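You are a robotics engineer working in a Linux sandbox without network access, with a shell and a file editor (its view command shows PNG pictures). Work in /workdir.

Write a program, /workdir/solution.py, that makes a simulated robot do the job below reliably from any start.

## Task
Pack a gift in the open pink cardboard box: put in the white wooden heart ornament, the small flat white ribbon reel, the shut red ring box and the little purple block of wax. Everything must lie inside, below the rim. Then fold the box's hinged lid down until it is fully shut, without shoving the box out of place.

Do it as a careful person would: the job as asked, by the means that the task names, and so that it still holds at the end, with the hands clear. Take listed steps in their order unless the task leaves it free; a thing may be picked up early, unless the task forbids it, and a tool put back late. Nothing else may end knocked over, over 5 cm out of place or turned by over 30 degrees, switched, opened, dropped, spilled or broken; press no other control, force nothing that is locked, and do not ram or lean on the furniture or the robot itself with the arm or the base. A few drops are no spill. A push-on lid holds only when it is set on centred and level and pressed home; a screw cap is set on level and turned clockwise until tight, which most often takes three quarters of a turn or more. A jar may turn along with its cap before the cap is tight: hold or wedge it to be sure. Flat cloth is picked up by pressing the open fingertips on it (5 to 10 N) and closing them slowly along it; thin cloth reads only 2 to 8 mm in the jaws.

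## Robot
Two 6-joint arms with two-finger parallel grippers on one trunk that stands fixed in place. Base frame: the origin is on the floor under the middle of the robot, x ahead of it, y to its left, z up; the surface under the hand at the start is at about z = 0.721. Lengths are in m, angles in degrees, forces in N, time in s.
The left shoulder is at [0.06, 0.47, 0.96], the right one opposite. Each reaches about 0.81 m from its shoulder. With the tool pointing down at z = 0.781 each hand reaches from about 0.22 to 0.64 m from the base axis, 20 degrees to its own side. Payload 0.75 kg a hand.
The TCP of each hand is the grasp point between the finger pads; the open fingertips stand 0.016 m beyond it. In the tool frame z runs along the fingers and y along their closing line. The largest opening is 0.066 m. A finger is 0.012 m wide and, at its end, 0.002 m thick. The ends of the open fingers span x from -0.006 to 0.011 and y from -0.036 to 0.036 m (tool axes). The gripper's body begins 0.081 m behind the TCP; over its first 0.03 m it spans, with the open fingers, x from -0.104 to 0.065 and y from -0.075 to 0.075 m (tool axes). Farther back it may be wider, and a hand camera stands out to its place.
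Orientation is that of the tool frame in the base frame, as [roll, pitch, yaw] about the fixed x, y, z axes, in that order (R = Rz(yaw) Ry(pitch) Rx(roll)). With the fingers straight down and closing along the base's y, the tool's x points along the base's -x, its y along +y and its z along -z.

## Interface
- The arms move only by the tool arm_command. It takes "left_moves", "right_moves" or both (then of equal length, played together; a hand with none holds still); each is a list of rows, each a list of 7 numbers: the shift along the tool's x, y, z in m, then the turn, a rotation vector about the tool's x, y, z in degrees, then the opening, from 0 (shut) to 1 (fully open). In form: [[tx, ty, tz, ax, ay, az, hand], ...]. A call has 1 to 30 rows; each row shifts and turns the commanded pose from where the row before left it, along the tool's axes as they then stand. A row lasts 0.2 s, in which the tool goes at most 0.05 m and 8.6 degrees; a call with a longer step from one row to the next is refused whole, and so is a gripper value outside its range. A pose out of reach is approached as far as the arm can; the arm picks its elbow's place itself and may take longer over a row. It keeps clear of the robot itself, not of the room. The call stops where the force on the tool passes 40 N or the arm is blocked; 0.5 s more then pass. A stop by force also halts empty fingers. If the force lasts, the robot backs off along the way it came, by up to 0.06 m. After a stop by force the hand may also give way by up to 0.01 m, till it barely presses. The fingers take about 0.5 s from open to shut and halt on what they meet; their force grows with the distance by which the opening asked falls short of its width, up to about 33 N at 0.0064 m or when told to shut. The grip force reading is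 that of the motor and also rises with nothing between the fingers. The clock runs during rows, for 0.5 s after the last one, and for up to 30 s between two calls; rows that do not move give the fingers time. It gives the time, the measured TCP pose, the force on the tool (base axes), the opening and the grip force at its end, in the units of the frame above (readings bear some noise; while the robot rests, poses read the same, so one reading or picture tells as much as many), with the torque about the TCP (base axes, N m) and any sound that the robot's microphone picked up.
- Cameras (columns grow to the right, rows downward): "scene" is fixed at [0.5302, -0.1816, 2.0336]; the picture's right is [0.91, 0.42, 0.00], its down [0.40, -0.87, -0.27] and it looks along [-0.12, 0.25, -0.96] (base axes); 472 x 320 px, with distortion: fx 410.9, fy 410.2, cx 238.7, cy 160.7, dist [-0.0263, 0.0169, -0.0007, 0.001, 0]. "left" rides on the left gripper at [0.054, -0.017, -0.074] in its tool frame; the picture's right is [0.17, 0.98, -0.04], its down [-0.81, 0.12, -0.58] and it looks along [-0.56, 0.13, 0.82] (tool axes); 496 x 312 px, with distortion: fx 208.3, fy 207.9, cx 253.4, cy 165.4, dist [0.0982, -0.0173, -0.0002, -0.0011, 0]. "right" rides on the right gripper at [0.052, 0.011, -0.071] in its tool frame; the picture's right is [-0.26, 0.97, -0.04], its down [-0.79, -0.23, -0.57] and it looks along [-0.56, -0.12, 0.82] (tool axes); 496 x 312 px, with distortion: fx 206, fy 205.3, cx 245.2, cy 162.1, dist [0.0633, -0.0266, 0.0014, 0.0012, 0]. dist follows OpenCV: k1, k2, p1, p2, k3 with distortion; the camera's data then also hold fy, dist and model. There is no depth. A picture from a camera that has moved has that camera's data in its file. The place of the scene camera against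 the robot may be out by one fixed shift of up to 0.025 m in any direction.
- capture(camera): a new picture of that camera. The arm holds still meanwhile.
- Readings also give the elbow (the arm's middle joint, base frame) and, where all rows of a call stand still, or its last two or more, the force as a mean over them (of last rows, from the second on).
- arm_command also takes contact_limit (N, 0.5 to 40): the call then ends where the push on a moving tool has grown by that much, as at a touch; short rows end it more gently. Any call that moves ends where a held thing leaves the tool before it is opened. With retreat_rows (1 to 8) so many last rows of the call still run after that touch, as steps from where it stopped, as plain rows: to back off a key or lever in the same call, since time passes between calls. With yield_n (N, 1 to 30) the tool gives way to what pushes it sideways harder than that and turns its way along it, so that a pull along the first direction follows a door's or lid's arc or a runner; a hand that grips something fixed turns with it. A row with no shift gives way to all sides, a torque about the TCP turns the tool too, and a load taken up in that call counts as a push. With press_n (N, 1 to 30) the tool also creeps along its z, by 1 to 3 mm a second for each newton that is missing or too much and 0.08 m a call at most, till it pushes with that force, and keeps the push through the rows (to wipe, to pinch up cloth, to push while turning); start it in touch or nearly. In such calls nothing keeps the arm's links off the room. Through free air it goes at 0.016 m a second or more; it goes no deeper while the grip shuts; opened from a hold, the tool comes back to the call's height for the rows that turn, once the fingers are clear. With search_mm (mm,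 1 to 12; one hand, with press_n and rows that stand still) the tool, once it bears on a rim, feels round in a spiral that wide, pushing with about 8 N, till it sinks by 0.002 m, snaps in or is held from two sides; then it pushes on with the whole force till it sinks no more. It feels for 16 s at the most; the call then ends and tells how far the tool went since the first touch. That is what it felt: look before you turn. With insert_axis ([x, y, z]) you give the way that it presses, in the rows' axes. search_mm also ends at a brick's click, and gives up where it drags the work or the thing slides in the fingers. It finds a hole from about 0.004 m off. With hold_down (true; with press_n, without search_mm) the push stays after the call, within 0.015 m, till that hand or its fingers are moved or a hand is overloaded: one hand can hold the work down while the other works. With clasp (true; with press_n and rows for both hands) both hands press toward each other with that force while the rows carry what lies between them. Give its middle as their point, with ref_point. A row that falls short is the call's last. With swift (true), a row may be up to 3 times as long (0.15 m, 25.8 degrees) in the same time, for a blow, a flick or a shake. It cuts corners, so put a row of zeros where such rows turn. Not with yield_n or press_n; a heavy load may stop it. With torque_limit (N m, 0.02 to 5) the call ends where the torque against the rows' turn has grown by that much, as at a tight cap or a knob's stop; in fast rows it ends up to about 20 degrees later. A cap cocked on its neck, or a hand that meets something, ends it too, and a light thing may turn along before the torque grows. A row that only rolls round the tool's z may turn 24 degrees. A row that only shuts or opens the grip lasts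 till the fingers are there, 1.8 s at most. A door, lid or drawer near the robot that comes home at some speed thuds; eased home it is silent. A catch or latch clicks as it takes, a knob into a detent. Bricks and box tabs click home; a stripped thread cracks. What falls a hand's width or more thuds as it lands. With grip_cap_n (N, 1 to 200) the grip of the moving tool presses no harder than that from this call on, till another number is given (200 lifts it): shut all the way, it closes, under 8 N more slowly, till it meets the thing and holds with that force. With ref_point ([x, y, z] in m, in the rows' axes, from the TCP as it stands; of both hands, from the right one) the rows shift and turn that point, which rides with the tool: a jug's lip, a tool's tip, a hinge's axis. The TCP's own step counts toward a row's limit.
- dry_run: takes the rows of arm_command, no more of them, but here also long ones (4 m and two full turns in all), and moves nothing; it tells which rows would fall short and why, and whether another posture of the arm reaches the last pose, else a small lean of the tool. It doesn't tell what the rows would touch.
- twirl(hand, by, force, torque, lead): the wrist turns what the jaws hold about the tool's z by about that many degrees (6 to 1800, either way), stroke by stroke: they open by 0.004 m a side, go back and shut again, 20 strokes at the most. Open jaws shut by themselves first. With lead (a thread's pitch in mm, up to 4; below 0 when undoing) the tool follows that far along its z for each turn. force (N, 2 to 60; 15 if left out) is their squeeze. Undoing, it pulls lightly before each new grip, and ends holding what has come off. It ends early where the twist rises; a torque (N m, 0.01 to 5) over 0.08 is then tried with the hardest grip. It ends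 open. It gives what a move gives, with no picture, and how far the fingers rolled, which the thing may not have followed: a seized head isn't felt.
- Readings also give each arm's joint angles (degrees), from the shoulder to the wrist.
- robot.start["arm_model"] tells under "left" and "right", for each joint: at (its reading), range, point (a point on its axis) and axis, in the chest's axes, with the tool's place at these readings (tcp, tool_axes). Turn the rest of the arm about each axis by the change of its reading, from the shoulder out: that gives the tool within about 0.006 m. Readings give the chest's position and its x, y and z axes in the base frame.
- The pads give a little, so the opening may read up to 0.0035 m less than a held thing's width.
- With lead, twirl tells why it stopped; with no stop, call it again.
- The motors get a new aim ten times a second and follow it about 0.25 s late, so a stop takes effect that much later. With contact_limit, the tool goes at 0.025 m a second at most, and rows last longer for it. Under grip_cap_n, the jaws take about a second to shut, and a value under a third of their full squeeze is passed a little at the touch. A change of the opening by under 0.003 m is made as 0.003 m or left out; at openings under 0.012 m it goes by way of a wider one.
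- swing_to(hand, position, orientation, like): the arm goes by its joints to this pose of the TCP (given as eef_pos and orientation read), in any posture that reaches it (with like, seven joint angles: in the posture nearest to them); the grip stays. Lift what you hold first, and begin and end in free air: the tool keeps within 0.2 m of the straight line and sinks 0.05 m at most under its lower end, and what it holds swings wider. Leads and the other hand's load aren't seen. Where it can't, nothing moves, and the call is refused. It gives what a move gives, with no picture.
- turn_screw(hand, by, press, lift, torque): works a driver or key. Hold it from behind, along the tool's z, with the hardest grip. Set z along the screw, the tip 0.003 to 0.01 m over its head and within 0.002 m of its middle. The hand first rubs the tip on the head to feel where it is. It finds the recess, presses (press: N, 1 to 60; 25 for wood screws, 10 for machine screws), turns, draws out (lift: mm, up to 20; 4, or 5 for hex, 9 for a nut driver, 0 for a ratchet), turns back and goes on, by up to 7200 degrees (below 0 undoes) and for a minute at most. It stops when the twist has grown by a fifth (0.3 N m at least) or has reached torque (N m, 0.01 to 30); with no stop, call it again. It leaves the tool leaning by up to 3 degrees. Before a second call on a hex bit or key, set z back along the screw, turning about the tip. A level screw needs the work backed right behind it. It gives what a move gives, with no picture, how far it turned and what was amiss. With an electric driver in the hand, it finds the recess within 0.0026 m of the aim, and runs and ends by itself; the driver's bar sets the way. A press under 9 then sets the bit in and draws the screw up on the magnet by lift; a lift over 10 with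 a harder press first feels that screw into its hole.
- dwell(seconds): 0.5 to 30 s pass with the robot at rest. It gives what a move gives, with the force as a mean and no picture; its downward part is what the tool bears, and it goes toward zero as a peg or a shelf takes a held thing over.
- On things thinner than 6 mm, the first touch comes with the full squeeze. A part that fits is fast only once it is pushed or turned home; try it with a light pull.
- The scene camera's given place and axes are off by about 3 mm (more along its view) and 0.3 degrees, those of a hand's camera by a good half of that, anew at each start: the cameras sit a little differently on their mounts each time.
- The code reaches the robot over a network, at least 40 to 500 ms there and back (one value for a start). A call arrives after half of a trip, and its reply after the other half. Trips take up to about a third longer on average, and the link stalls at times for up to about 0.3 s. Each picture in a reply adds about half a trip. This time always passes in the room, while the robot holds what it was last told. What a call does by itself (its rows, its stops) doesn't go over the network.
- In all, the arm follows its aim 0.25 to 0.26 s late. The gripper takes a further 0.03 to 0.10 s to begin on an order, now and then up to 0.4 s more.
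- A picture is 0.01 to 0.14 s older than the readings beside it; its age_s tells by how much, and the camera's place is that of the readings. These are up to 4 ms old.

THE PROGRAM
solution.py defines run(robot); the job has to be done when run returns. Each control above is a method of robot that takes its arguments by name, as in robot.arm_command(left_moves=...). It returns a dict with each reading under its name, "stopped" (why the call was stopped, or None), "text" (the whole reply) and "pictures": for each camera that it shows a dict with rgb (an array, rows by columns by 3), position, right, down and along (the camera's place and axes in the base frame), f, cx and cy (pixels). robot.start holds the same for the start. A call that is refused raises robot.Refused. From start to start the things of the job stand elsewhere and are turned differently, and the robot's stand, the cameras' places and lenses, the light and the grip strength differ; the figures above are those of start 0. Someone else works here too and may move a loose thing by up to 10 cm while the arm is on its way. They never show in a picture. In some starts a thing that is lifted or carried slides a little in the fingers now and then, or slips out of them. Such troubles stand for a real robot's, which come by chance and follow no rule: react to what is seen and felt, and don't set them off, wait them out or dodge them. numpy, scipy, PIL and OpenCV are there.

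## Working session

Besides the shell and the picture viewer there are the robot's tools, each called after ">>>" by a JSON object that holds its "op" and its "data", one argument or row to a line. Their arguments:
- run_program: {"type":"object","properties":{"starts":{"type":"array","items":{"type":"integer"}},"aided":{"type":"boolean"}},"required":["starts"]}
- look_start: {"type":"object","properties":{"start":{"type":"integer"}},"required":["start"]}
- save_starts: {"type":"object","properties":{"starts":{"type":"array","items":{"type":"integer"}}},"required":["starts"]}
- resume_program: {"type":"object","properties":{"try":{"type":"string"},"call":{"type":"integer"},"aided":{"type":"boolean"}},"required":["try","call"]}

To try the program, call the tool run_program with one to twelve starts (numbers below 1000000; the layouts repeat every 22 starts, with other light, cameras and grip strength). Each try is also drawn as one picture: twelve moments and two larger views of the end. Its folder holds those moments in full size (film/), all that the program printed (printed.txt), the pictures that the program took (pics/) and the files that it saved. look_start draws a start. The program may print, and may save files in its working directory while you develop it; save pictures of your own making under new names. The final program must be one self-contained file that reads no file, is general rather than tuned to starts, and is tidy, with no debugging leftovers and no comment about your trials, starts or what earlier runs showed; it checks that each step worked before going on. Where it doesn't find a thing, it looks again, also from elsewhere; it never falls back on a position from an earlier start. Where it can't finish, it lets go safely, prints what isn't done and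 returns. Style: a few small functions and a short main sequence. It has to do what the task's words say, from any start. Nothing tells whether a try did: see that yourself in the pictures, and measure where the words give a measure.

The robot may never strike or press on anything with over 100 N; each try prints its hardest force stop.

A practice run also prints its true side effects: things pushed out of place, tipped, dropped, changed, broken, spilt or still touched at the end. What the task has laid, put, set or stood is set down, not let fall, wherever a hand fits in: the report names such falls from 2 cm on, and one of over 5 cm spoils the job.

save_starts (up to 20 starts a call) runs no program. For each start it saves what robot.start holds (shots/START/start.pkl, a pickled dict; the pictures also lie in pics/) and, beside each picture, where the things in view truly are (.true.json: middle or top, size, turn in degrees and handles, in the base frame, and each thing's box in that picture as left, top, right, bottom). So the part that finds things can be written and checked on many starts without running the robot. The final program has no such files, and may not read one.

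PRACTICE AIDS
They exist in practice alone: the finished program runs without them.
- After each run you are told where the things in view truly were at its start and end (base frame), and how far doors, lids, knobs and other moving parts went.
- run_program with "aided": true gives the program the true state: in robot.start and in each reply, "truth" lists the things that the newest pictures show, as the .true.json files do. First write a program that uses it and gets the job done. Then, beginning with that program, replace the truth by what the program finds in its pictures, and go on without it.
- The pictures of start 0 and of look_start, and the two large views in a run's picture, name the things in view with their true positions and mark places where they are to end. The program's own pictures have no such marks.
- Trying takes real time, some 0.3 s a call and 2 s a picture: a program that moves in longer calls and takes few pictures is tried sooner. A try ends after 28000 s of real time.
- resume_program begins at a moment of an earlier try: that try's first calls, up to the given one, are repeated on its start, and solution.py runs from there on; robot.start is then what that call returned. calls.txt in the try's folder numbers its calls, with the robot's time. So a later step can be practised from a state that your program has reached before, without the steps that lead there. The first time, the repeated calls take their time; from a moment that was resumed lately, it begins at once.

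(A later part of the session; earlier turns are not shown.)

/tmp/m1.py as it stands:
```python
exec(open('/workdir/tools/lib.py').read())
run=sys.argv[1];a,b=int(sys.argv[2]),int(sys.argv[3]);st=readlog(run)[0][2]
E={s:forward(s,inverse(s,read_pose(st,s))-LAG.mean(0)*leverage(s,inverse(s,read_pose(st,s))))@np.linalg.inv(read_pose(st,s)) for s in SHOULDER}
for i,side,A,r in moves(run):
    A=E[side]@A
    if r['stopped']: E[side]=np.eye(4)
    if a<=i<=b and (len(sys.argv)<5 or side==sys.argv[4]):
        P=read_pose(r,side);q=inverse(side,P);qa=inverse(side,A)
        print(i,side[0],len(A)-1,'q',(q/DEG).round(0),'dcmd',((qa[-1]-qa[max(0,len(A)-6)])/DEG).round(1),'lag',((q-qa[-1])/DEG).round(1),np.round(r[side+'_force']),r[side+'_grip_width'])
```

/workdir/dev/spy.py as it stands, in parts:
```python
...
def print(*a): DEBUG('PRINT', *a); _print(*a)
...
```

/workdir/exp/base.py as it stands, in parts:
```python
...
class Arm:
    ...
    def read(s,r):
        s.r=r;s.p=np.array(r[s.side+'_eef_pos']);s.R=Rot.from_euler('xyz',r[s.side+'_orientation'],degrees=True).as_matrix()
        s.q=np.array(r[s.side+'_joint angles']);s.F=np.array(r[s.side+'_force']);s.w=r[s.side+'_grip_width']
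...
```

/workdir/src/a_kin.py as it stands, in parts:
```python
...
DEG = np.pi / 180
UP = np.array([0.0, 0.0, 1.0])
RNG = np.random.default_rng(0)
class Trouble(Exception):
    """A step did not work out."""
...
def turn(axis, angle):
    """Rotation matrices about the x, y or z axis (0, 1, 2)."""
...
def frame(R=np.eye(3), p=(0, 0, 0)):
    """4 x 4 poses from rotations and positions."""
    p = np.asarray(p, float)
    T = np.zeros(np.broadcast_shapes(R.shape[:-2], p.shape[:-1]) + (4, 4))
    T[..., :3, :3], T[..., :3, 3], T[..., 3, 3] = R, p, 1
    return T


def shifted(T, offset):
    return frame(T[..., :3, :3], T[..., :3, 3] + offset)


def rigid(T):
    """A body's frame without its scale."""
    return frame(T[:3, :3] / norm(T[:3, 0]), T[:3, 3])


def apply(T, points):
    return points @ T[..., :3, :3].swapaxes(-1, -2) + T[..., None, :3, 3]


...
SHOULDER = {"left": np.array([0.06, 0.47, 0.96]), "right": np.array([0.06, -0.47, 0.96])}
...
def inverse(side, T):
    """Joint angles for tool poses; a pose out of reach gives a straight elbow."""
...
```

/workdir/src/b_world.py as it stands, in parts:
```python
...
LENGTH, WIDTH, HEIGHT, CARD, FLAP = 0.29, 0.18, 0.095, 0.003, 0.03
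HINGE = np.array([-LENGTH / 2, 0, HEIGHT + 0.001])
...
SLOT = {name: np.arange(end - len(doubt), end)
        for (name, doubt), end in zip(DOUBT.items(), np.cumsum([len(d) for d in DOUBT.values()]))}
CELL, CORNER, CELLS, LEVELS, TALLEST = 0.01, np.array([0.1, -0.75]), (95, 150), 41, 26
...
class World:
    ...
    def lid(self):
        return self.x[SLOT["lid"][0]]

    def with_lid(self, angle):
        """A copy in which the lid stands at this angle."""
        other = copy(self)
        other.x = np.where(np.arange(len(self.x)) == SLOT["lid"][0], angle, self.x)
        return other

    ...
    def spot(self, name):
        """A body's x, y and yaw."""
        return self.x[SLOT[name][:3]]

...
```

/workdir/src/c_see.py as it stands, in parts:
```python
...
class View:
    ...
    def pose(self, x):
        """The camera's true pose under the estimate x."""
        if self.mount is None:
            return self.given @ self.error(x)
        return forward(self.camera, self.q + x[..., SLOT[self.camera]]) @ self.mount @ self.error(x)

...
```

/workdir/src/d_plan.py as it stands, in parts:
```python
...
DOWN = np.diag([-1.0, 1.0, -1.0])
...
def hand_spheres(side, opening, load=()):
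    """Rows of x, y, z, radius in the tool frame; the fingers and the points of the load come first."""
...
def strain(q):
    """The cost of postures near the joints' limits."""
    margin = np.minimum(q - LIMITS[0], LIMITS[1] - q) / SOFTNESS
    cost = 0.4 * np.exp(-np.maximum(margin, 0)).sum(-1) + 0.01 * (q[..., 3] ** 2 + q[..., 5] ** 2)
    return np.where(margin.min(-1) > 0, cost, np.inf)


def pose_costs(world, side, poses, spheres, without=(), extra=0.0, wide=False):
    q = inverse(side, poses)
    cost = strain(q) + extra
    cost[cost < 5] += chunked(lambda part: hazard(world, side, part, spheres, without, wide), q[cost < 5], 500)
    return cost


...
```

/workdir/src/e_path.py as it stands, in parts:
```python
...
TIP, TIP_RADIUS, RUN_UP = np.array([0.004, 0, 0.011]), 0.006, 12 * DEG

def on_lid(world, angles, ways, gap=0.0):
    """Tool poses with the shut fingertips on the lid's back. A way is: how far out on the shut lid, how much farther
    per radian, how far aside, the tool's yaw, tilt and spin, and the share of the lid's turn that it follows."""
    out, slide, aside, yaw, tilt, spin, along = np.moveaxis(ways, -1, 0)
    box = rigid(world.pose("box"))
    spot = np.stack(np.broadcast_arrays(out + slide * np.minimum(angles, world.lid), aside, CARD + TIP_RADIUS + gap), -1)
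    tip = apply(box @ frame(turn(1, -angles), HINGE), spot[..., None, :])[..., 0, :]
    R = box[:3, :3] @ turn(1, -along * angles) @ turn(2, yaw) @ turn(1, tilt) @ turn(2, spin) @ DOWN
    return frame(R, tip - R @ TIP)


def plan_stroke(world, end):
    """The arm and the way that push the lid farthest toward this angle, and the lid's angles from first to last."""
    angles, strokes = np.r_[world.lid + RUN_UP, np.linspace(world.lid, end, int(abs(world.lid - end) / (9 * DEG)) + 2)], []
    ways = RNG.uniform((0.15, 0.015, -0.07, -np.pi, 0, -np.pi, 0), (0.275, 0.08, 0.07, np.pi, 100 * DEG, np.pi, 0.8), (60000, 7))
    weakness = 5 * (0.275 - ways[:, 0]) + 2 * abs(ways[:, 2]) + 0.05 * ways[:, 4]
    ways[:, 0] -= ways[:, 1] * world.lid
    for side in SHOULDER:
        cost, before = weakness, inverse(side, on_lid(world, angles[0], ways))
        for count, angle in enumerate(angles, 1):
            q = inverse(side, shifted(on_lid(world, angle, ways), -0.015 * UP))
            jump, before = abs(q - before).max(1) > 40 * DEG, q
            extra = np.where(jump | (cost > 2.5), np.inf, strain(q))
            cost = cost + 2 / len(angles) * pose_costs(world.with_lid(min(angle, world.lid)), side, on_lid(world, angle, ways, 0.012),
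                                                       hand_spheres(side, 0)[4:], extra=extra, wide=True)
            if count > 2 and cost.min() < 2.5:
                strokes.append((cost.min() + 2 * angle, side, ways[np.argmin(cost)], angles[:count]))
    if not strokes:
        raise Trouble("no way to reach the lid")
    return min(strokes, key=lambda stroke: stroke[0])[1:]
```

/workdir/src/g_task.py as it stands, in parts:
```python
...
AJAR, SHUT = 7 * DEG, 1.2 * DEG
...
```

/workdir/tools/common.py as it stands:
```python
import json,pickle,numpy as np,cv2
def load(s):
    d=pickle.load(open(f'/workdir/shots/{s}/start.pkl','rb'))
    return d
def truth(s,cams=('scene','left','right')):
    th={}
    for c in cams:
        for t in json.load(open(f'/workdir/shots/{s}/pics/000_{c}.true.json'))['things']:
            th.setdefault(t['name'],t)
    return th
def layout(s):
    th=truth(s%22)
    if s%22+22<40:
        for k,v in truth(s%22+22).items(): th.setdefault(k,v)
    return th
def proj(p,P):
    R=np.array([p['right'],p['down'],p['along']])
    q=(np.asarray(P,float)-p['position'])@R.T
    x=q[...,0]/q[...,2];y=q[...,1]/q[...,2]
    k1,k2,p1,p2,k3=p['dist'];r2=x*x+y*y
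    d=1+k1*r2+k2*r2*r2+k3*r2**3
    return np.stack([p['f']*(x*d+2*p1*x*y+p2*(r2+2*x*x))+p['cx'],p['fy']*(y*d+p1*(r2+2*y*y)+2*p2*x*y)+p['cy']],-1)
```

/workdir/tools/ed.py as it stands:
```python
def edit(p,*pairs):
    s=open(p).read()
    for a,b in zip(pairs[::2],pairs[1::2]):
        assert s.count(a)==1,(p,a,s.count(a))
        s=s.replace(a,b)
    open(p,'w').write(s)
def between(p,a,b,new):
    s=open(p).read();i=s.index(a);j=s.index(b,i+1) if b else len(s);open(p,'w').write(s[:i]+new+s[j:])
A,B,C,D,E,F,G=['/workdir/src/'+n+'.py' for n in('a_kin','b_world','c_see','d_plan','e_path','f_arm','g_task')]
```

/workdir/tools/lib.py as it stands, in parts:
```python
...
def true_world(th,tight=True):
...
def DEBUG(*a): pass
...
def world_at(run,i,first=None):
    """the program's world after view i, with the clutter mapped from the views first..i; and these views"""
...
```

```bash
cd /workdir && ls runs | tail -8 && ls runs/018_start4 runs/018_start4/film && tail -25 runs/018_start4/notes.txt && cat tools/fake.py | head -120
```

```text
018_start7
fake_start0
fake_start1
fake_start11
fake_start15
fake_start20
fake_start3
fake_start8
runs/018_start4:
calls.txt
film
film.png
log.pkl
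notes.txt
pics
printed.txt
seen.pkl
solution.py

runs/018_start4/film:
00_0s.png
01_30s.png
02_90s.png
03_105s.png
04_120s.png
05_152s.png
06_172s.png
07_208s.png
08_231s.png
09_264s.png
10_315s.png
11_361s.png
[147] see s box:0.77 lid:0.68 hear:0.93 reel:0.95 wax:0.72 ring:0.31 lid 104.8
[147] route 8.67e-11 0.000413 0.000413
[149] see l box:0.76 lid:0.73 hear:0.66 reel:0.80 ring:0.22 fing:0.67 lid 104.8
[149] gauge 104
[149] see l box:0.77 lid:0.68 hear:0.66 reel:0.80 ring:0.22 fing:0.67 lid 102.0
[149] PRINT Trouble: no way to reach the lid
[149] route 0.000362 0.000362 8.98e-11
[151] gauge 104
[151] see s box:0.77 lid:0.69 hear:0.93 reel:0.95 wax:0.72 ring:0.28 lid 104.7
[151] route 8.81e-11 0.00424 0.00424
[153] see l box:0.76 lid:0.65 reel:0.95 ring:0.59 fing:0.79 lid 104.5
[153] gauge 105
[153] see l box:0.76 lid:0.65 reel:0.95 ring:0.60 fing:0.79 lid 104.5
[153] PRINT Trouble: no way to reach the lid
[153] route 0.00533 0.00533 8.98e-11
[155] gauge 105
[155] see s box:0.77 lid:0.68 hear:0.93 reel:0.95 wax:0.72 ring:0.35 lid 104.5
[155] route 8.96e-11 0.000243 0.000243
[157] see l box:0.70 lid:0.70 hear:0.64 reel:0.77 wax:0.73 ring:0.21 fing:0.68 lid 104.4
[157] gauge 105
[157] see l box:0.70 lid:0.71 hear:0.64 reel:0.77 wax:0.73 ring:0.21 fing:0.68 lid 104.6
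[157] PRINT Trouble: no way to reach the lid
[157] PRINT Not done: the gifts are packed, but the lid is not fully shut
[157] route 0.000238 0.000238 8.98e-11
[158] cpu 101
"""Offline stand-in: python3 tools/fake.py START [move=NAME:CALL:dx:dy:dyaw] [slip=NAME:LIE:ROWS] [lie=NAME:K] ..."""
import sys,os,glob,time
sys.path.insert(0,'/workdir/tools')
from common import load,layout
for f in sorted(glob.glob('/workdir/src/[a-z]_*.py'))+['/workdir/dev/spy.py']: exec(compile(open(f).read(),f,'exec'))
TRUE={'heart':'heart ornament','reel':'ribbon reel','ring box':'ring box','wax':'wax melt'}
COL={'heart':(1.1,1.1,1.08),'reel':(1.12,1.12,1.12),'ring box':(.9,.15,.2),'wax':(.5,.3,.7),'box':(1.15,.66,.78),'lid':(1.15,.66,.78)}
def hull(c):
    e=np.unique(ConvexHull(c).equations.round(6),axis=0);return e.astype(np.float32),c.mean(0),norm(c-c.mean(0)).max()
HULL={n:[hull(c) for c in SOLIDS[n]] for n in GIFTS+('lid',)}
HULL['box']=[hull(cuboid(*b)) for b in BLOCKS['box']+[((-LENGTH/2,-WIDTH/2,0),(LENGTH/2,WIDTH/2,CARD))]]
class Fake:
    class Refused(Exception): pass
    def __init__(s,n,args):
        s.start=load(n);th=layout(n);s.rng=np.random.default_rng(n);b=th['shoe box'];l=th['shoe box lid'];s.table=b['foot_top_z'][0];s.lid=l['now']*DEG
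        f=np.array(b['centre'])-l['pivot'];yaw=(b['yaw']+90)*DEG
        if np.cos(yaw)*f[0]+np.sin(yaw)*f[1]<0: yaw+=np.pi
        s.T={'box':frame(turn(2,yaw),[*b['centre'][:2],s.table])}
        for k,t in TRUE.items(): s.T[k]=frame(turn(2,th[t]['yaw']*DEG),[*th[t]['centre'][:2],s.table])
        s.clutter=[(frame(turn(2,t['yaw']*DEG),t['centre']),hull(cuboid(-np.array(t['size'])/2-1e-3,np.array(t['size'])/2))) for k,t in th.items() if 'size' in t and k not in list(TRUE.values())+['shoe box'] and t['foot_top_z'][0]>s.table-.01 and t['centre'][0]<1]
        p=s.start['pictures']['scene'];v=View(p,white_point(p['rgb']),'scene');w=World();w.x[0]=s.table;w.x[1]=s.lid;w.put(LIES['box'][0],np.r_[b['centre'][:2],yaw],[.01]*3);map_table(w,[v]);s.w=w
        s.off={k:s.rng.normal(size=6)*DOUBT[k+' mean']*.8 for k in SHOULDER};s.q={k:inverse(k,read_pose(s.start,k)) for k in SHOULDER}
        s.aim={k:forward(k,s.q[k]-LAG.mean(0)*leverage(k,s.q[k])) for k in SHOULDER};s.width={k:FULL for k in SHOULDER};s.held=None;s.t=0;s.calls=0;s.rows=0
        s.mount={k:np.linalg.inv(read_pose(s.start,k))@camera_pose(s.start['pictures'][k]) for k in SHOULDER};s.rays={}
        s.args=[(a.split('=')[0],a.split('=')[1].replace('_',' ').split(':')) for a in args if '=' in a]
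        for k,a in s.args:
            if k=='lie': s.T[a[0]]=s.T[a[0]]@LIES[a[0]][int(a[1])].frame
    def tcp(s,k): return forward(k,s.q[k]+s.off[k])
    def inside(s,n): return (abs((np.linalg.inv(s.T['box'])@s.T[n])[:2,3])<(LENGTH/2,WIDTH/2)).all()
    def rest(s,n,lie=None):
        lie=lie or max(LIES[n],key=lambda l:l.frame[2,:3]@s.T[n][2,:3]);T=s.T[n]@np.linalg.inv(lie.frame);c=apply(s.T[n],CORE[n]).mean(0)
        s.T[n]=frame(turn(2,np.arctan2(T[1,0],T[0,0])),[0,0,s.table+CARD*s.inside(n)])@lie.frame;s.T[n][:2,3]+=(c-apply(s.T[n],CORE[n]).mean(0))[:2];s.held=None
    def arm_command(s,left_moves=None,right_moves=None,**kw):
        k='left' if left_moves else 'right';stopped=None;text='';s.calls+=1
        for key,a in s.args:
            if key=='move' and int(a[1])==s.calls:
                p=s.T[a[0]][:3,3];M=frame(turn(2,float(a[4])*DEG),p+[float(a[2]),float(a[3]),0])@frame(p=-p)
                for n in [a[0]]+[g for g in GIFTS if a[0]=='box' and s.inside(g) and not(s.held and s.held[0]==g)]: s.T[n]=M@s.T[n]
        for row in left_moves or right_moves:
            if norm(np.array(row[:3]))>.05 or norm(np.array(row[3:6]))>8.6 or not 0<=row[6]<=1: raise s.Refused('long row')
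        for row in left_moves or right_moves:
            s.t+=.2;s.aim[k]=s.aim[k]@frame(Rotation.from_rotvec(row[3:6],degrees=True).as_matrix(),row[:3]);c=inverse(k,s.aim[k]);lv=leverage(k,c)
            s.q[k]=np.clip(s.q[k],c+LAG[1]*lv*.9,c+LAG[0]*lv*1.1);T=s.tcp(k);want=row[6]*FULL
            if s.held and s.held[1]==k:
                n=s.held[0];s.T[n]=T@s.held[2];s.rows+=1
                slip=[a for key,a in s.args if key=='slip' and a[0]==n and int(a[2])==s.rows]
                if slip: s.rest(n,LIES[n][int(slip[0][1])]);slip[0][0]='';s.width[k]=0;stopped='the held thing left the tool';break
                if want>s.width[k]: s.rest(n);s.width[k]=want
            else:
                for n in GIFTS if want==0 and s.width[k]>0 else ():
                    ys=np.arange(-.04,.04,.0005);P=apply(np.linalg.inv(s.T[n])@T,np.c_[ys*0+.004,ys,ys*0+.011]);m=np.any([(P@e[:,:3].T+e[:,3]).max(1)<0 for e,_,_ in HULL[n]],0)
                    if m.any(): want=np.ptp(ys[m]);s.held=n,k,frame(p=(0,-ys[m].mean(),0))@np.linalg.inv(T)@s.T[n];s.rows=0
                s.width[k]=want
            p=apply(np.linalg.inv(s.T['box'])@T,TIP[None])[0]-HINGE;r=np.hypot(p[0],p[2]);a=np.arctan2(p[2],p[0])-.009/r
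            if s.width[k]==0 and abs(p[1])<.09 and r<.29 and s.lid-.2<a<s.lid:
                if a<.005<s.lid: text+='heard: click'
                s.lid=a*(a>=.005)
        if stopped: s.aim[k]=forward(k,s.q[k])
        s.t+=1;out={'stopped':stopped,'text':text,'t':s.t}
        for k in SHOULDER:
            T=forward(k,s.q[k]);out.update({k+'_eef_pos':T[:3,3].tolist(),k+'_orientation':Rotation.from_matrix(T[:3,:3]).as_euler('xyz',degrees=True).tolist(),k+'_grip_width':s.width[k],k+'_force':[0,0,0],k+'_grasp_force':0})
        return out
    def capture(s,camera):
        p=dict(s.start['pictures'][camera]);H,W=p['rgb'].shape[:2];C=camera_pose(p);s.T['lid']=s.T['box']@frame(turn(1,-s.lid),HINGE)
        things=[(s.T[n],h,COL[n]) for n in s.T for h in HULL[n]]+[(T,h,(.2,.4,.35)) for T,h in s.clutter]
        if camera!='scene':
            G=forward(camera,s.q[camera])@s.mount[camera];p.update(position=G[:3,3],right=G[:3,0],down=G[:3,1],along=G[:3,2]);C=s.tcp(camera)@s.mount[camera]
            for c in SOLIDS['fingers']: things.append((s.tcp(camera),hull(np.r_[c,2*c[4:]-c[:4]]-np.sign(c[0,1])*np.array([0,(FULL-s.width[camera])/2,0])),(.1,.1,.1)))
        else:
            for k in SHOULDER:
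                c,r=arm_spheres(k,s.q[k],hand_spheres(k,FULL));things+=[(np.eye(4),hull((c[i][:,None]+cuboid([-.02]*3,[.02]*3)).reshape(-1,3)),(.1,.1,.1)) for i in(slice(12,31),slice(30,37))]
        if camera not in s.rays:
            u=cv2.undistortPoints(grid(range(H),range(W))[:,None,::-1].copy(),np.array([[p['f'],0,p['cx']],[0,p['fy'],p['cy']],[0,0,1]]),np.array(p['dist']))[:,0];u=np.c_[u,np.ones(H*W)];s.rays[camera]=u/norm(u)[:,None]
        d=s.rays[camera]@C[:3,:3].T;eye=C[:3,3];z=(s.table-eye[2])/np.minimum(d[:,2],-1e-3);g=eye+d*z[:,None]
        img=np.where(((s.w.inland(g)>0)&(g[:,0]>.18))[:,None],1,np.array([.2,.25,.25]))
        for n in GIFTS: img*=1-.3*np.exp(-((g-apply(s.T[n],CORE[n]).mean(0)*(1,1,0)-UP*s.table)**2).sum(1)/SIZE[n][0]**2)[:,None]
        for T,(e,c,r),col in things:
            v=apply(T,c[None])[0]-eye;i=np.flatnonzero(d@v>np.sqrt(v@v-r*r)) if norm(v)>r else np.arange(len(d))
            N=np.float32(e[:,:3]@T[:3,:3].T);rate=N@np.float32(d[i]).T+1e-9;t=np.float32(-(N@(eye-T[:3,3])+e[:,3]))[:,None]/rate
            tin=np.where(rate<0,t,-9);a=tin.max(0);hit=(a>0)&(a<np.where(rate>0,t,9).min(0))&(a<z[i]);i=i[hit];z[i]=a[hit];img[i]=np.outer(.72+N[tin[:,hit].argmax(0)]@(.12,.08,.28),col)
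        img=cv2.GaussianBlur(img.reshape(H,W,3),(0,0),.8)*190+s.rng.normal(0,2,(H,W,3));p['rgb']=np.clip(img,0,255).astype(np.uint8);s.t+=.4
        return {'pictures':{camera:p}}
n=int(sys.argv[1]);tag=([a for a in sys.argv[2:] if '=' not in a]+[''])[0];d=f'/workdir/runs/fake{tag}_start{n}';os.makedirs(d,exist_ok=True);os.chdir(d)
r=Fake(n,sys.argv[2:]);run(r)
_print(sys.argv[1:],'in',[f'{g}:{r.T[g][2,2]:.1f}' for g in GIFTS if r.inside(g)],f'lid {r.lid/DEG:.0f} t {r.t:.0f} cpu {time.process_time():.0f}','plans',[' '.join(l.split()[2:]) for l in NOTES if ' plan ' in l and float(l.split()[-2])+float(l.split()[-3])>.9])
```

View /workdir/runs/018_start4/film.png

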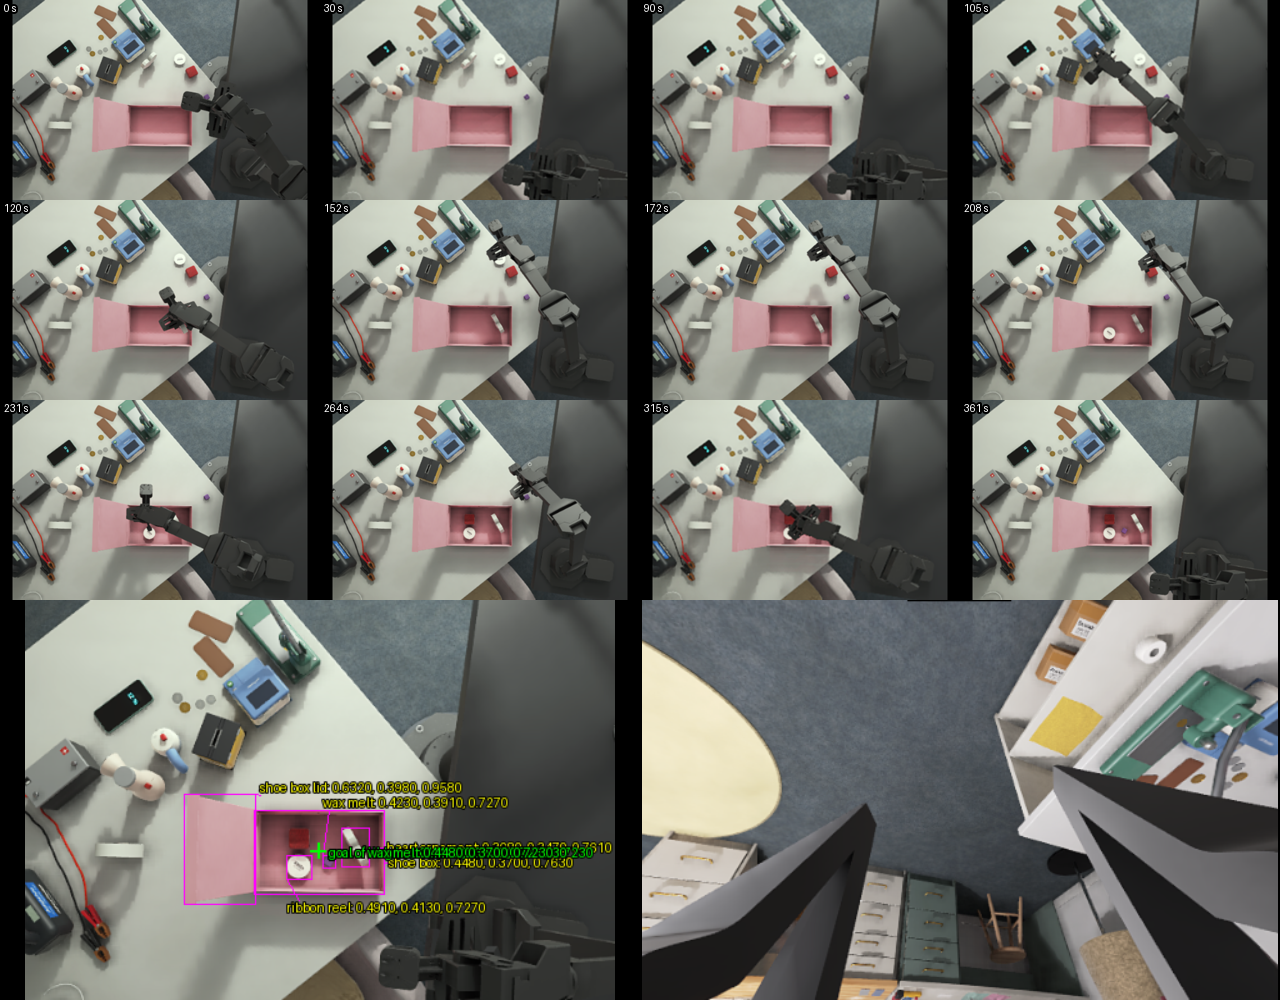

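```bash
cd /workdir && cat > /tmp/t40.py <<'E'
exec(open('/workdir/tools/lib.py').read())
for s in range(22):
    w=true_world(layout(s));b=w.pose('box');h=apply(b,HINGE[None])[0];tip=apply(w.pose('lid'),np.array([[.29,0,0]]))[0]
    print(s,'box',w.spot('box')[:2],'yaw',round((w.spot('box')[2]/DEG+180)%360-180),'lid',round(w.lid/DEG),'hinge',h[:2],'tip',tip)
E
python3 /tmp/t40.py; grep -n "TRUE\|PRINT" runs/018_start4/notes.txt | head -30
```

```text
0 box [0.65 0.19] yaw 74 lid 98 hinge [0.61 0.05] tip [0.59 0.01 1.1 ]
1 box [0.65 0.13] yaw 62 lid 105 hinge [0.58 0.  ] tip [ 0.55 -0.06  1.1 ]
2 box [0.58 0.15] yaw 70 lid 105 hinge [0.53 0.01] tip [ 0.5  -0.06  1.1 ]
3 box [0.57 0.03] yaw 130 lid 105 hinge [ 0.66 -0.09] tip [ 0.71 -0.14  1.09]
4 box [0.45 0.37] yaw -171 lid 105 hinge [0.59 0.39] tip [0.67 0.4  1.09]
5 box [0.51 0.03] yaw -106 lid 100 hinge [0.55 0.17] tip [0.57 0.22 1.1 ]
6 box [0.61 0.15] yaw 74 lid 98 hinge [0.57 0.01] tip [ 0.56 -0.03  1.11]
7 box [ 0.56 -0.01] yaw -123 lid 105 hinge [0.64 0.11] tip [0.68 0.17 1.1 ]
8 box [ 0.54 -0.04] yaw -30 lid 99 hinge [0.41 0.03] tip [0.37 0.05 1.11]
9 box [0.64 0.19] yaw -121 lid 101 hinge [0.72 0.31] tip [0.75 0.36 1.1 ]
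10 box [ 0.59 -0.14] yaw -65 lid 100 hinge [ 0.53 -0.  ] tip [0.51 0.04 1.11]
11 box [0.62 0.09] yaw 70 lid 102 hinge [ 0.57 -0.05] tip [ 0.55 -0.1   1.11]
12 box [0.6  0.07] yaw 66 lid 105 hinge [ 0.54 -0.06] tip [ 0.51 -0.13  1.1 ]
13 box [ 0.59 -0.1 ] yaw -48 lid 105 hinge [0.49 0.  ] tip [0.44 0.06 1.1 ]
14 box [0.45 0.15] yaw 107 lid 105 hinge [0.49 0.01] tip [ 0.51 -0.06  1.1 ]
15 box [ 0.61 -0.06] yaw -72 lid 102 hinge [0.57 0.07] tip [0.55 0.13 1.09]
16 box [0.53 0.07] yaw -134 lid 105 hinge [0.63 0.17] tip [0.68 0.23 1.09]
17 box [ 0.54 -0.01] yaw -115 lid 105 hinge [0.6  0.12] tip [0.63 0.19 1.1 ]
18 box [0.61 0.1 ] yaw 90 lid 102 hinge [ 0.61 -0.05] tip [ 0.61 -0.11  1.09]
19 box [ 0.58 -0.05] yaw -86 lid 101 hinge [0.57 0.1 ] tip [0.57 0.15 1.11]
20 box [0.57 0.03] yaw -109 lid 98 hinge [0.62 0.16] tip [0.63 0.2  1.1 ]
21 box [ 0.52 -0.03] yaw -74 lid 105 hinge [0.48 0.11] tip [0.46 0.18 1.1 ]
1:[1] TRUE hear 548 78 757 -125 0; box 448 370 763 -81 0; ribb 404 36 723 15 0; ring 338 92 726 -55 0; wax  246 199 723 41 0; lid 105
34:[35] TRUE hear 550 77 758 -125 12
36:[36] TRUE hear 542 108 882 -125 11
38:[38] TRUE hear 367 345 915 129 0
40:[41] TRUE hear 368 348 902 129 0
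41:[42] TRUE hear 365 346 792 129 0
42:[43] TRUE hear 367 347 784 129 0
44:[44] TRUE hear 367 349 772 129 0
46:[45] TRUE hear 367 347 763 129 0
48:[46] TRUE hear 368 347 761 129 0
60:[63] TRUE ribb 402 39 846 15 1
63:[65] TRUE ribb 496 390 862 145 1
64:[66] TRUE ribb 493 415 858 150 1
67:[69] TRUE ribb 488 415 847 150 1
68:[70] TRUE ribb 488 415 739 150 1
69:[71] TRUE ribb 490 414 733 150 1
71:[72] TRUE ribb 491 413 728 150 1
84:[88] TRUE ring 336 95 843 -55 0
87:[90] TRUE ring 504 347 874 -82 1
90:[93] TRUE ring 499 349 862 -81 0
91:[94] TRUE ring 498 348 754 -81 0
92:[95] TRUE ring 501 347 744 -81 1
94:[96] TRUE ring 497 349 735 -82 0
96:[97] TRUE ring 500 349 730 -81 0
112:[117] TRUE wax  244 201 846 43 1
114:[119] TRUE wax  424 391 856 69 0
116:[122] TRUE wax  421 392 845 69 1
117:[123] TRUE wax  425 389 845 69 1
118:[124] TRUE wax  422 390 847 69 1
119:[125] TRUE wax  423 390 739 69 1
```

```bash
cd /workdir && cp -r src /tmp/src_bak1 && cat > /tmp/t41.py <<'E'
exec(open('/workdir/tools/lib.py').read())
part=int(sys.argv[1])
for s in [int(a) for a in sys.argv[2].split(',')][part::2]:
    out=[]
    for d in [(0,0),(.08,0),(.055,.055),(.055,-.055),(0,.08),(0,-.08),(-.08,0)]:
        w=true_world(layout(s));w.known=['box','lid'];w.room=np.broadcast_to(np.maximum(np.arange(LEVELS) - 8, 0) * CELL, CELLS + (LEVELS,));w.x[SLOT['box'][:2]]+=d
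        try:
            side,way,ang=plan_stroke(w,AJAR);out.append(f'{side[0]}{ang[-1]/DEG:.0f}/{(way[0]+way[1]*w.lid)*100:.0f}'+(f'/g{way[7]*1e3:.0f}' if len(way)>7 else ''))
        except Trouble: out.append('NONE')
    print(s,*out,flush=True)
E
export OMP_NUM_THREADS=1; time (for p in 0 1; do python3 /tmp/t41.py $p 3,4,7,9,16,17,20,18,0,5 > /tmp/o$p.txt & done; wait); cat /tmp/o0.txt /tmp/o1.txt
```

```text
3 r7/26 r16/15 r43/17 r7/17 r7/20 r7/18 r7/27
7 l7/27 l7/25 l7/22 l7/27 l7/25 l7/26 l7/27
16 l7/27 l16/16 l7/17 l7/20 l7/21 l7/22 l7/27
20 l7/27 l7/27 l7/27 l7/26 l7/27 l7/27 l7/27
0 l7/19 l15/17 l7/18 r65/23 l7/25 r7/17 r7/16
4 NONE NONE NONE NONE NONE NONE l7/22
9 l7/21 l7/16 l7/17 l7/16 l7/17 l7/24 l7/27
17 l7/27 l7/27 l7/27 l7/27 l7/27 l7/27 l7/27
18 r7/23 r7/21 r42/17 r7/25 r7/15 r7/26 r7/26
5 l7/27 l7/27 l7/27 l7/27 l7/27 l7/27 l7/27
real	2m1.837s
user	3m53.987s
sys	0m4.317s
```

```bash
cd /workdir && python3 - <<'E'
exec(open('tools/ed.py').read())
between(E,'def on_lid','def plan_stroke','''def on_lid(world, angles, ways, gap=0.0):
    """Tool poses with the shut fingers behind the lid. A way is: how far out on the shut lid, how much farther per
    radian, how far aside, the tool's yaw, tilt and spin, the share of the lid's turn that it follows, and how far
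    per radian the tips reach round the lid's edge."""
    out, slide, aside, yaw, tilt, spin, along, hook = np.moveaxis(ways, -1, 0)
    box, swing = rigid(world.pose("box")), np.minimum(angles, world.lid)
    spot = np.stack(np.broadcast_arrays(out + slide * swing, aside, CARD + TIP_RADIUS + gap + hook * swing), -1)
    tip = apply(box @ frame(turn(1, -angles), HINGE), spot[..., None, :])[..., 0, :]
    R = box[:3, :3] @ turn(1, -along * angles) @ turn(2, yaw) @ turn(1, tilt) @ turn(2, spin) @ DOWN
    return frame(R, tip - R @ TIP)


''')
edit(E,'''    ways = RNG.uniform((0.15, 0.015, -0.07, -np.pi, 0, -np.pi, 0), (0.275, 0.08, 0.07, np.pi, 100 * DEG, np.pi, 0.8), (60000, 7))
    weakness = 5 * (0.275 - ways[:, 0]) + 2 * abs(ways[:, 2]) + 0.05 * ways[:, 4]
''','''    ways = RNG.uniform((0.15, 0.015, -0.07, -np.pi, 0, -np.pi, 0, -0.03), (0.275, 0.08, 0.07, np.pi, 100 * DEG, np.pi, 0.8, 0.03), (90000, 8))
    ways[:, 7] = np.maximum(ways[:, 7], 0)
    weakness = 5 * (0.275 - ways[:, 0]) + 2 * abs(ways[:, 2]) + 0.05 * ways[:, 4] + 25 * ways[:, 7]
''')
E
export OMP_NUM_THREADS=1; time (for p in 0 1; do python3 /tmp/t41.py $p 3,4,7,9,16,18,0,5 > /tmp/o$p.txt & done; wait); cat /tmp/o0.txt /tmp/o1.txt
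```

```text
3 r7/26/g7 r7/24/g21 r7/19/g13 r7/19/g0 r7/25/g15 r7/22/g3 r7/27/g0
7 l7/27/g0 l7/27/g14 l7/27/g4 l7/26/g0 l7/27/g0 l7/26/g0 l7/27/g0
16 l7/21/g0 l7/18/g0 l7/16/g2 l7/17/g12 l7/19/g0 l7/19/g0 l7/25/g1
0 l7/18/g0 l24/16/g0 l7/18/g0 r73/27/g3 l7/26/g0 r7/16/g0 r7/18/g0
4 l16/19/g30 NONE NONE l96/16/g23 l78/16/g23 l16/17/g10 l7/27/g15
9 l7/16/g0 l50/22/g0 l7/16/g0 l7/15/g0 l7/21/g0 l7/18/g1 l7/24/g0
18 r7/25/g0 r7/17/g5 r59/21/g0 r7/23/g0 r7/15/g0 r7/27/g0 r7/27/g1
5 l7/27/g0 l7/27/g0 l7/27/g0 l7/27/g0 l7/27/g0 l7/27/g0 l7/27/g0
real	2m35.627s
user	4m53.392s
sys	0m4.900s
```

```bash
cd /workdir && python3 - <<'E'
exec(open('tools/ed.py').read())
between(E,'TIP, TIP_RADIUS, RUN_UP',None,'''TIP, TIP_RADIUS, RUN_UP = np.array([0.004, 0, 0.011]), 0.006, 11 * DEG
# The least and the most for a way to push the lid: how far out on the open lid, how much less per radian of its turn, how far
# aside, the tool's yaw, tilt and spin, the share of the turn that it follows, and how far per radian it hooks round the edge.
WAYS = np.array([(0.15, 0.015, -0.07, -3.6, 0, -3.6, 0, -0.03), (0.275, 0.08, 0.07, 3.6, 100 * DEG, 3.6, 0.8, 0.035)])


def on_lid(world, angles, ways, gap=0.0):
    """Tool poses with the shut fingers behind the lid."""
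    out, slide, aside, yaw, tilt, spin, along, hook = np.moveaxis(ways, -1, 0)
    box, rest = rigid(world.pose("box")), np.minimum(angles, world.lid)
    behind = CARD + TIP_RADIUS + gap + np.maximum(hook, 0) * rest
    spot = np.stack(np.broadcast_arrays(out - slide * (world.lid - rest), aside, behind), -1)
    tip = apply(box @ frame(turn(1, -angles), HINGE), spot[..., None, :])[..., 0, :]
    R = box[:3, :3] @ turn(1, -along * angles) @ turn(2, yaw) @ turn(1, tilt) @ turn(2, spin) @ DOWN
    return frame(R, tip - R @ TIP)


def stroke_costs(world, side, ways, angles):
    """For each way and each of the lid's angles from the third on: the cost of pushing it that far and no farther."""
    cost = 5 * (0.275 - ways[:, 0]) + 2 * abs(ways[:, 2]) + 0.05 * ways[:, 4] + 25 * np.maximum(ways[:, 7], 0)
    before, costs = inverse(side, on_lid(world, angles[0], ways)), []
    for angle in angles:
        q = inverse(side, shifted(on_lid(world, angle, ways), -0.015 * UP))
        hopeless, before = (abs(q - before).max(1) > 40 * DEG) | (cost > np.sort(np.minimum(cost, 1e6))[1500]), q
        cost = cost + 2 / len(angles) * pose_costs(world.with_lid(min(angle, world.lid)), side, on_lid(world, angle, ways, 0.012),
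                                                   hand_spheres(side, 0)[4:], (), np.where(hopeless, np.inf, strain(q)), True)
        costs.append(cost + 2 * angle + 10 * (cost > 2.5))
    return np.array(costs[2:]).T


def plan_stroke(world, end):
    """The arm and the way that push the lid farthest toward this angle, and the lid's angles from first to last."""
    angles, strokes = np.r_[world.lid + RUN_UP, np.linspace(world.lid, end, int(abs(world.lid - end) / (9 * DEG)) + 2)], []
    for side in SHOULDER:
        ways = RNG.uniform(*WAYS, (40000, 8))
        for width in (0.1, 0.07, 0.04, 0.03):
            best = ways[np.argsort(stroke_costs(world, side, ways, angles).min(1))[:40]]
            nudges = RNG.normal(size=(40, 40, 8)) * width * (WAYS[1] - WAYS[0])
            ways = np.r_[best, np.clip(best[:, None] + nudges, *WAYS).reshape(-1, 8)]
        costs = stroke_costs(world, side, ways, angles)
        way, last = np.unravel_index(np.argmin(costs), costs.shape)
        strokes.append((costs[way, last], side, ways[way], angles[:last + 3]))
    cost, *stroke = min(strokes, key=lambda stroke: stroke[0])
    DEBUG("stroke cost", cost)
    if cost > 10:
        raise Trouble("no way to reach the lid")
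    return stroke
''')
E
sed -i 's/(way\[0\]+way\[1\]\*w.lid)/way[0]/; s/^part=/C=[0]\ndef DEBUG(*a): C[0]=a[1]\npart=/; s/if len(way)>7 else ..))/if len(way)>7 else "")+f"={C[0]:.1f}")/' /tmp/t41.py
export OMP_NUM_THREADS=1; time (for p in 0 1; do python3 /tmp/t41.py $p 3,4,7,9,16,18,0,5 > /tmp/o$p.txt & done; wait); cat /tmp/o0.txt /tmp/o1.txt
```

```text
3 r7/28/g-14=1.2 r43/17/g-23=3.1 r52/17/g2=3.2 r7/18/g8=1.6 r7/27/g-14=1.2 r7/25/g-24=1.2 r7/28/g-22=0.7
7 l7/28/g-4=0.7 l7/26/g18=1.3 l7/28/g-11=1.1 l7/28/g-16=1.1 l7/27/g-3=0.8 l7/28/g-17=0.7 l7/28/g-1=0.5
16 l7/27/g-20=1.2 l25/18/g-3=2.6 l7/22/g-5=1.7 l43/26/g-23=2.6 l7/27/g-7=1.4 l7/26/g-15=1.3 l7/28/g-28=0.7
0 l7/23/g-15=1.7 l57/19/g3=3.2 l7/28/g9=1.6 r81/28/g-1=3.1 l7/27/g-10=1.0 r48/27/g-7=2.2 l7/28/g-24=1.4
4 NONE NONE NONE NONE NONE NONE l16/27/g-16=2.4
9 l7/26/g-14=1.5 l67/27/g-21=3.4 l24/23/g2=2.4 l7/18/g-24=1.9 l7/22/g11=1.5 l7/26/g-18=1.4 l7/27/g-12=0.9
18 r7/27/g-27=0.8 r42/26/g-14=2.3 r67/28/g-0=2.9 r7/28/g-30=0.7 l7/16/g5=2.6 r7/28/g-27=0.6 r7/27/g-16=0.5
5 l7/28/g-28=0.4 l7/28/g-10=0.5 l7/28/g-5=0.5 l7/28/g-15=0.5 l7/28/g-14=0.4 l7/28/g-19=0.5 l7/28/g-18=0.4
real	1m16.289s
user	2m27.202s
sys	0m2.934s
```

```bash
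cd /workdir && python3 - <<'E'
exec(open('tools/ed.py').read())
edit(E,'(cost > np.sort(np.minimum(cost, 1e6))[1500])','(cost > 6)')
E
export OMP_NUM_THREADS=1; time (for p in 0 1; do python3 /tmp/t41.py $p 3,4,7,9,16,18,0,5 > /tmp/o$p.txt & done; wait); cat /tmp/o0.txt /tmp/o1.txt
```

```text
3 r7/28/g9=1.1 r7/22/g17=2.0 r7/27/g21=1.5 r7/18/g-1=1.5 r7/27/g14=1.2 r7/25/g7=1.1 r7/28/g-25=0.7
7 l7/28/g-30=0.7 l7/28/g-13=1.2 l7/23/g1=1.2 l7/23/g-23=1.1 l7/27/g-12=0.8 l7/28/g-16=0.7 l7/28/g-6=0.5
16 l7/25/g-0=1.1 l7/18/g4=1.7 l7/21/g6=1.4 l7/17/g-15=1.5 l7/21/g1=1.2 l7/24/g-9=1.1 l7/27/g-20=0.7
0 l7/18/g-4=1.4 l7/17/g-24=1.7 l7/22/g-19=1.3 l7/15/g-22=2.1 l7/27/g-28=0.9 r7/19/g-25=1.1 r7/19/g-7=1.1
4 l7/17/g14=2.0 NONE NONE l7/18/g11=2.6 l7/17/g17=2.2 l7/23/g21=1.9 l7/27/g13=1.4
9 l7/25/g-30=1.2 l7/15/g-27=2.1 l7/18/g10=1.7 l7/17/g11=1.7 l7/22/g4=1.4 l7/21/g-8=1.2 l7/27/g-25=0.8
18 r7/27/g-19=0.7 r7/20/g-30=1.2 r7/16/g14=1.6 r7/27/g-25=0.7 r7/18/g-17=1.2 r7/28/g-7=0.6 r7/28/g-5=0.6
5 l7/28/g-27=0.4 l7/28/g-13=0.5 l7/28/g-16=0.5 l7/28/g-27=0.5 l7/28/g-14=0.4 l7/28/g-21=0.5 l7/28/g-18=0.4
real	1m27.321s
user	2m42.082s
sys	0m2.891s
```

```bash
cd /workdir && cat > /tmp/t42.py <<'E'
exec(open('/workdir/tools/lib.py').read())
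C=[0]
def DEBUG(*a): C[0]=a[1]
w0,_=world_at('018_start4',149,(1,30))
def go(tag):
  for d in [(0,0),(.04,0),(.08,0),(.055,.055)]:
    w=copy(w0);w.x=w0.x.copy();w.x[1]=105*DEG;w.x[SLOT['box'][:2]]+=d
    try:
        side,way,ang=plan_stroke(w,AJAR);T=on_lid(w,ang[1],way);L=np.linalg.inv(rigid(w.pose('lid')))@T
        print(tag,d,side,f'{ang[-1]/DEG:.0f} cost {C[0]:.1f}',way*[1e3,1e3,1e3,1/DEG,1/DEG,1/DEG,1,1e3],'z in lid',L[:3,2],'q',(inverse(side,on_lid(w,ang[0],way))/DEG).round())
    except Trouble: print(tag,d,'NONE',C[0])
if sys.argv[1]=='0': go('a')
else:
    WAYS[:,2]=-.08,.08;WAYS[1,7]=.05;WAYS[0,0]=.12;go('b')
E
export OMP_NUM_THREADS=1; time (for p in 0 1; do python3 /tmp/t42.py $p > /tmp/o$p.txt & done; wait); cat /tmp/o0.txt /tmp/o1.txt
```

```text
a (0, 0) left 7 cost 2.1 [ 169.64   23.99  -70.    -75.62   73.83 -129.9     0.     11.98] z in lid [-0.21  0.93  0.3 ] q [ 19.  59.  42. -75.  84.  49.]
a (0.04, 0) left 7 cost 2.7 [211.15  41.23 -70.   -61.86  82.7   61.76   0.02  14.11] z in lid [-0.02  0.87  0.48] q [  17.   60.   39.  -84.   70. -147.]
a (0.08, 0) NONE 17.879184569994486
a (0.055, 0.055) NONE 20.706552760852627
b (0, 0) left 7 cost 1.8 [187.41  27.47 -80.   -67.53  61.84 -96.84   0.04   9.56] z in lid [-0.4   0.81  0.42] q [ 18.  52.  43. -61.  78.   1.]
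b (0.04, 0) left 7 cost 2.1 [ 126.     40.12  -80.    -70.94   60.18 -117.55    0.      7.06] z in lid [-0.41  0.82  0.4 ] q [ 18.  58.  41. -61.  77.  31.]
b (0.08, 0) left 16 cost 3.0 [137.22  80.   -80.   -62.27  81.23 -78.57   0.    -0.4 ] z in lid [-0.03  0.87  0.48] q [ 18.  62.  46. -87.  70.   4.]
b (0.055, 0.055) left 7 cost 2.6 [ 125.15   21.08  -79.86  -56.31   77.15 -113.72    0.19    5.61] z in lid [-0.26  0.81  0.52] q [ 23.  60.  41. -68.  73.   9.]
real	0m15.121s
user	0m28.851s
sys	0m0.702s
```

```bash
cd /workdir && python3 - <<'E'
exec(open('tools/ed.py').read())
edit(E,'(0.15, 0.015, -0.07, -3.6, 0, -3.6, 0, -0.03), (0.275, 0.08, 0.07, 3.6, 100 * DEG, 3.6, 0.8, 0.035)','(0.12, 0.06, -0.079, -3.6, 0, -3.6, 0, -0.03), (0.275, 0.25, 0.079, 3.6, 100 * DEG, 3.6, 0.8, 0.04)',
'out - slide * (world.lid - rest)','out * (1 - slide * (world.lid - rest))','how much less per radian','what share less per radian',
'''    cost = 5 * (0.275 - ways[:, 0]) + 2 * abs(ways[:, 2]) + 0.05 * ways[:, 4] + 25 * np.maximum(ways[:, 7], 0)
''','''    out, _, aside, _, tilt, _, _, hook = ways.T
    cost = 5 * (0.275 - out) + abs(aside) + (aside / 0.09) ** 8 + 0.05 * tilt + 25 * np.maximum(hook, 0)
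''')
E
sed -i "s/^else:/elif 0:/" /tmp/t42.py
export OMP_NUM_THREADS=1; python3 /tmp/t42.py 0 & python3 /tmp/m1.py 018_start10 94 102 right; grep -n "^\[9[4-9]\]\|^\[10[0-3]\]" runs/018_start10/notes.txt; wait
```

```text
94 r 4 q [30. 66. 41. -8. 66. 37.] dcmd [ 0.1  0.8 -1.5  0.  -0.3  0. ] lag [ 0.   0.4  1.1 -0.1  0.1  0.2] [-31. -18.   4.] 0.053
95 r 4 q [30. 66. 41. -8. 65. 37.] dcmd [ 0.   0.2  0.9 -0.  -0.9  0. ] lag [-0.   0.3  0.5 -0.   0.1  0.1] [ 1. -0.  4.] 0.053
96 r 5 q [30. 66. 41. -8. 66. 37.] dcmd [ 0. -0.  0. -0. -0.  0.] lag [-0.   0.4  0.3  0.   0.3  0.1] [ 3.  2. -0.] 0.066
97 r 14 q [30. 57. 32. -8. 83. 36.] dcmd [-0.  -1.3 -6.1  0.1  7.4 -0.8] lag [ 0.2  2.6  1.4  0.1 -0.3  0.2] [-4. -2. -8.] 0.066
98 r 8 q [30. 54. 35. -7. 82. 34.] dcmd [-2.1  3.9 -4.5  7.8  2.1  0.6] lag [  3.1   9.5 -11.1 -13.8  -0.1   6.7] [-32. -19.  -5.] 0.066
99 r 19 q [30. 52. 39. -7. 82. 34.] dcmd [-11.6 -13.6   4.9  -2.4  10.   -4.5] lag [ 35.3  82.8 -52.5  -5.7 -27.1  34.2] [-26. -14.  -2.] 0.066
100 r 18 q [29. 50. 41. -7. 82. 33.] dcmd [-10.3 -15.5   6.4  -1.6  10.2  -7.7] lag [ 34.8  80.6 -50.4  -5.6 -26.6  33.8] [-28. -15.  -5.] 0.066
101 r 18 q [ -7. -31.  93.  -0. 106.  -1.] dcmd [ -8.6 -13.3   2.3  -3.1  12.9 -11.3] lag [-1.8 -0.7  2.3  1.4 -2.3 -1.1] [ 9.  2. 10.] 0.066
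98:[94] TRUE ribb 600 -185 739 -19 0
99:[94] lower 6.63 [ 0.32 -0.32  4.75] [-30.6, -18.0, 4.5]
100:[95] TRUE ribb 601 -184 736 -19 1
101:[95] lower 0 [1.14 0.15 1.87] [0.8, -0.3, 4.3]
102:[95] at place [1.14 0.15 1.87] 0.053
103:[97] route 0.0211 0.0211 0.00693
104:[98] ROBOT stopped in row 3 (right hand): the force on the tool passed its limit at 40 N (the readings are from after the stop); the commanded pose is now the measured one []
105:[98] PRINT Trouble: stopped in row 3 (right hand): the force on the tool passed its limit at 40 N (the readings are from after the stop); the commanded pose is now the measured one
106:[98] route 0.00977 0.00977 4.26e-06
107:[99] ROBOT stopped in row 4 (right hand): the force on the tool passed its limit at 40 N (the readings are from after the stop); the commanded pose is now the measured one []
108:[99] PRINT Trouble: stopped in row 4 (right hand): the force on the tool passed its limit at 40 N (the readings are from after the stop); the commanded pose is now the measured one
109:[99] route 0.0056 0.0056 4.26e-06
110:[100] ROBOT stopped in row 4 (right hand): the force on the tool passed its limit at 40 N (the readings are from after the stop); the commanded pose is now the measured one []
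111:[100] PRINT Trouble: stopped in row 4 (right hand): the force on the tool passed its limit at 40 N (the readings are from after the stop); the commanded pose is now the measured one
112:[100] route 0.00242 0.00242 4.26e-06
113:[102] locate box [ 0.59 -0.13  5.15] [11.2]
114:[102] locate wax [0.31 0.13 0.64] [1.3, 1.2]
115:[102] locate ring box [ 0.26 -0.02  1.02] [1.8, 1.7]
116:[102] see s lid:0.72 box:0.78 hear:0.60 reel:0.90 wax:0.76 ring:0.81 lid 100.0
117:[102] route 9.19e-11 0.00749 0.00616
a (0, 0) left 7 cost 2.1 [190.17 118.73 -75.13 -71.6   63.83 -32.61   0.    13.11] z in lid [-0.35  0.85  0.39] q [ 18.  56.  38. -64.  81. -58.]
a (0.04, 0) left 7 cost 2.4 [168.55 208.37 -76.16 -63.82  67.78 -66.59   0.01  12.14] z in lid [-0.27  0.83  0.49] q [ 18.  58.  39. -68.  72. -25.]
a (0.08, 0) left 43 cost 3.9 [170.91 248.98 -75.94 -54.73  81.34 -96.89   0.     9.56] z in lid [0.   0.81 0.59] q [ 16.  61.  43. -87.  61.  17.]
a (0.055, 0.055) left 7 cost 2.7 [ 136.95  104.53  -79.    -58.71   68.44 -114.41    0.     12.26] z in lid [-0.23  0.79  0.56] q [ 22.  61.  40. -71.  70.  28.]
```

```bash
cd /workdir && grep -n "strayed\|locate box\|PRINT" runs/018_start14/notes.txt | head -14; grep -h "strayed" runs/01[678]_start*/notes.txt | awk '{print}' | wc -l; cat /tmp/v3.py; cat /tmp/t8.py; python3 /tmp/v3.py 018_start14 3 z=2
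```

```text
2:[3] locate box [0.44 0.18 1.87] [4.4]
35:[32] strayed? box [-2.7   9.61 -0.11] 5.13 4.61
36:[32] PRINT Trouble: the box has moved
57:[51] locate box [0.44 0.14 1.85] [5.2]
108:[89] strayed? box [-2.87 10.28  0.32] 5.13 4.36
109:[89] PRINT Trouble: the box has moved
111:[91] locate box [0.44 0.14 1.86] [4.7]
162:[129] strayed? box [-2.51 10.41  0.15] 5.61 4.42
163:[129] PRINT Trouble: the box has moved
165:[131] locate box [0.45 0.13 1.86] [4.4]
193:[151] strayed? box [-2.9  10.55  0.21] 5.77 4.37
194:[151] PRINT Trouble: the box has moved
196:[153] locate box [0.44 0.14 1.85] [4.9]
224:[174] strayed? box [-1.9   9.73 -0.34] 5.46 4.55
210
exec(open('/workdir/tools/lib.py').read())
# usage: RUN idx idx ... : overlays of the estimate after each view
run=sys.argv[1];want=[int(a) for a in sys.argv[2:] if a.isdigit()];z=float(([a[2:] for a in sys.argv if a.startswith('z=')]+['1.3'])[0])
seen={s[0]:s for s in pickle.load(open(f'/workdir/runs/{run}/seen.pkl','rb'))}
ims=[]
for v in logviews(run):
    if v.i in want:
        if v.i in seen:
            w=restore(seen[v.i][2]);v.open=np.unpackbits(seen[v.i][4])[:v.open.size].reshape(v.open.shape)
            ims.append(label(draw(w,v,[] if 'raw' in sys.argv else w.known,z=z),v.i))
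        else: ims.append(label(draw(World(),v,[],z=z),v.i))
sheet(ims,int(1400/z/496) or 1)
exec(open('/workdir/tools/lib.py').read())
def DEBUG(*a): pass
for s in range(int(sys.argv[1]),40,2):
    st=load(s);tw=true_world(layout(s));p=st['pictures']['scene'];v=View(p,white_point(p['rgb']),'scene');w=World();out=[];t=time.time()
    for n in('box','ring box','wax'):
        fs=[search(w,[v],l,anywhere) for l in LIES[n]];f=fs[0]
        if f.spot is None: out.append(n+' none');continue
        w.put(f.lie,f.spot,[.03,.03,.1]);e=norm((w.spot(n)-tw.spot(n))[:2]) if n in tw.known else -1
        out.append(f"{n[:4]} {'/'.join('%.1f'%f.score for f in fs)} {e*1e3:.0f}{' BAD' if e>.04 else ''}")
    print(s,' | '.join(out),f'{time.time()-t:.1f}s')
```

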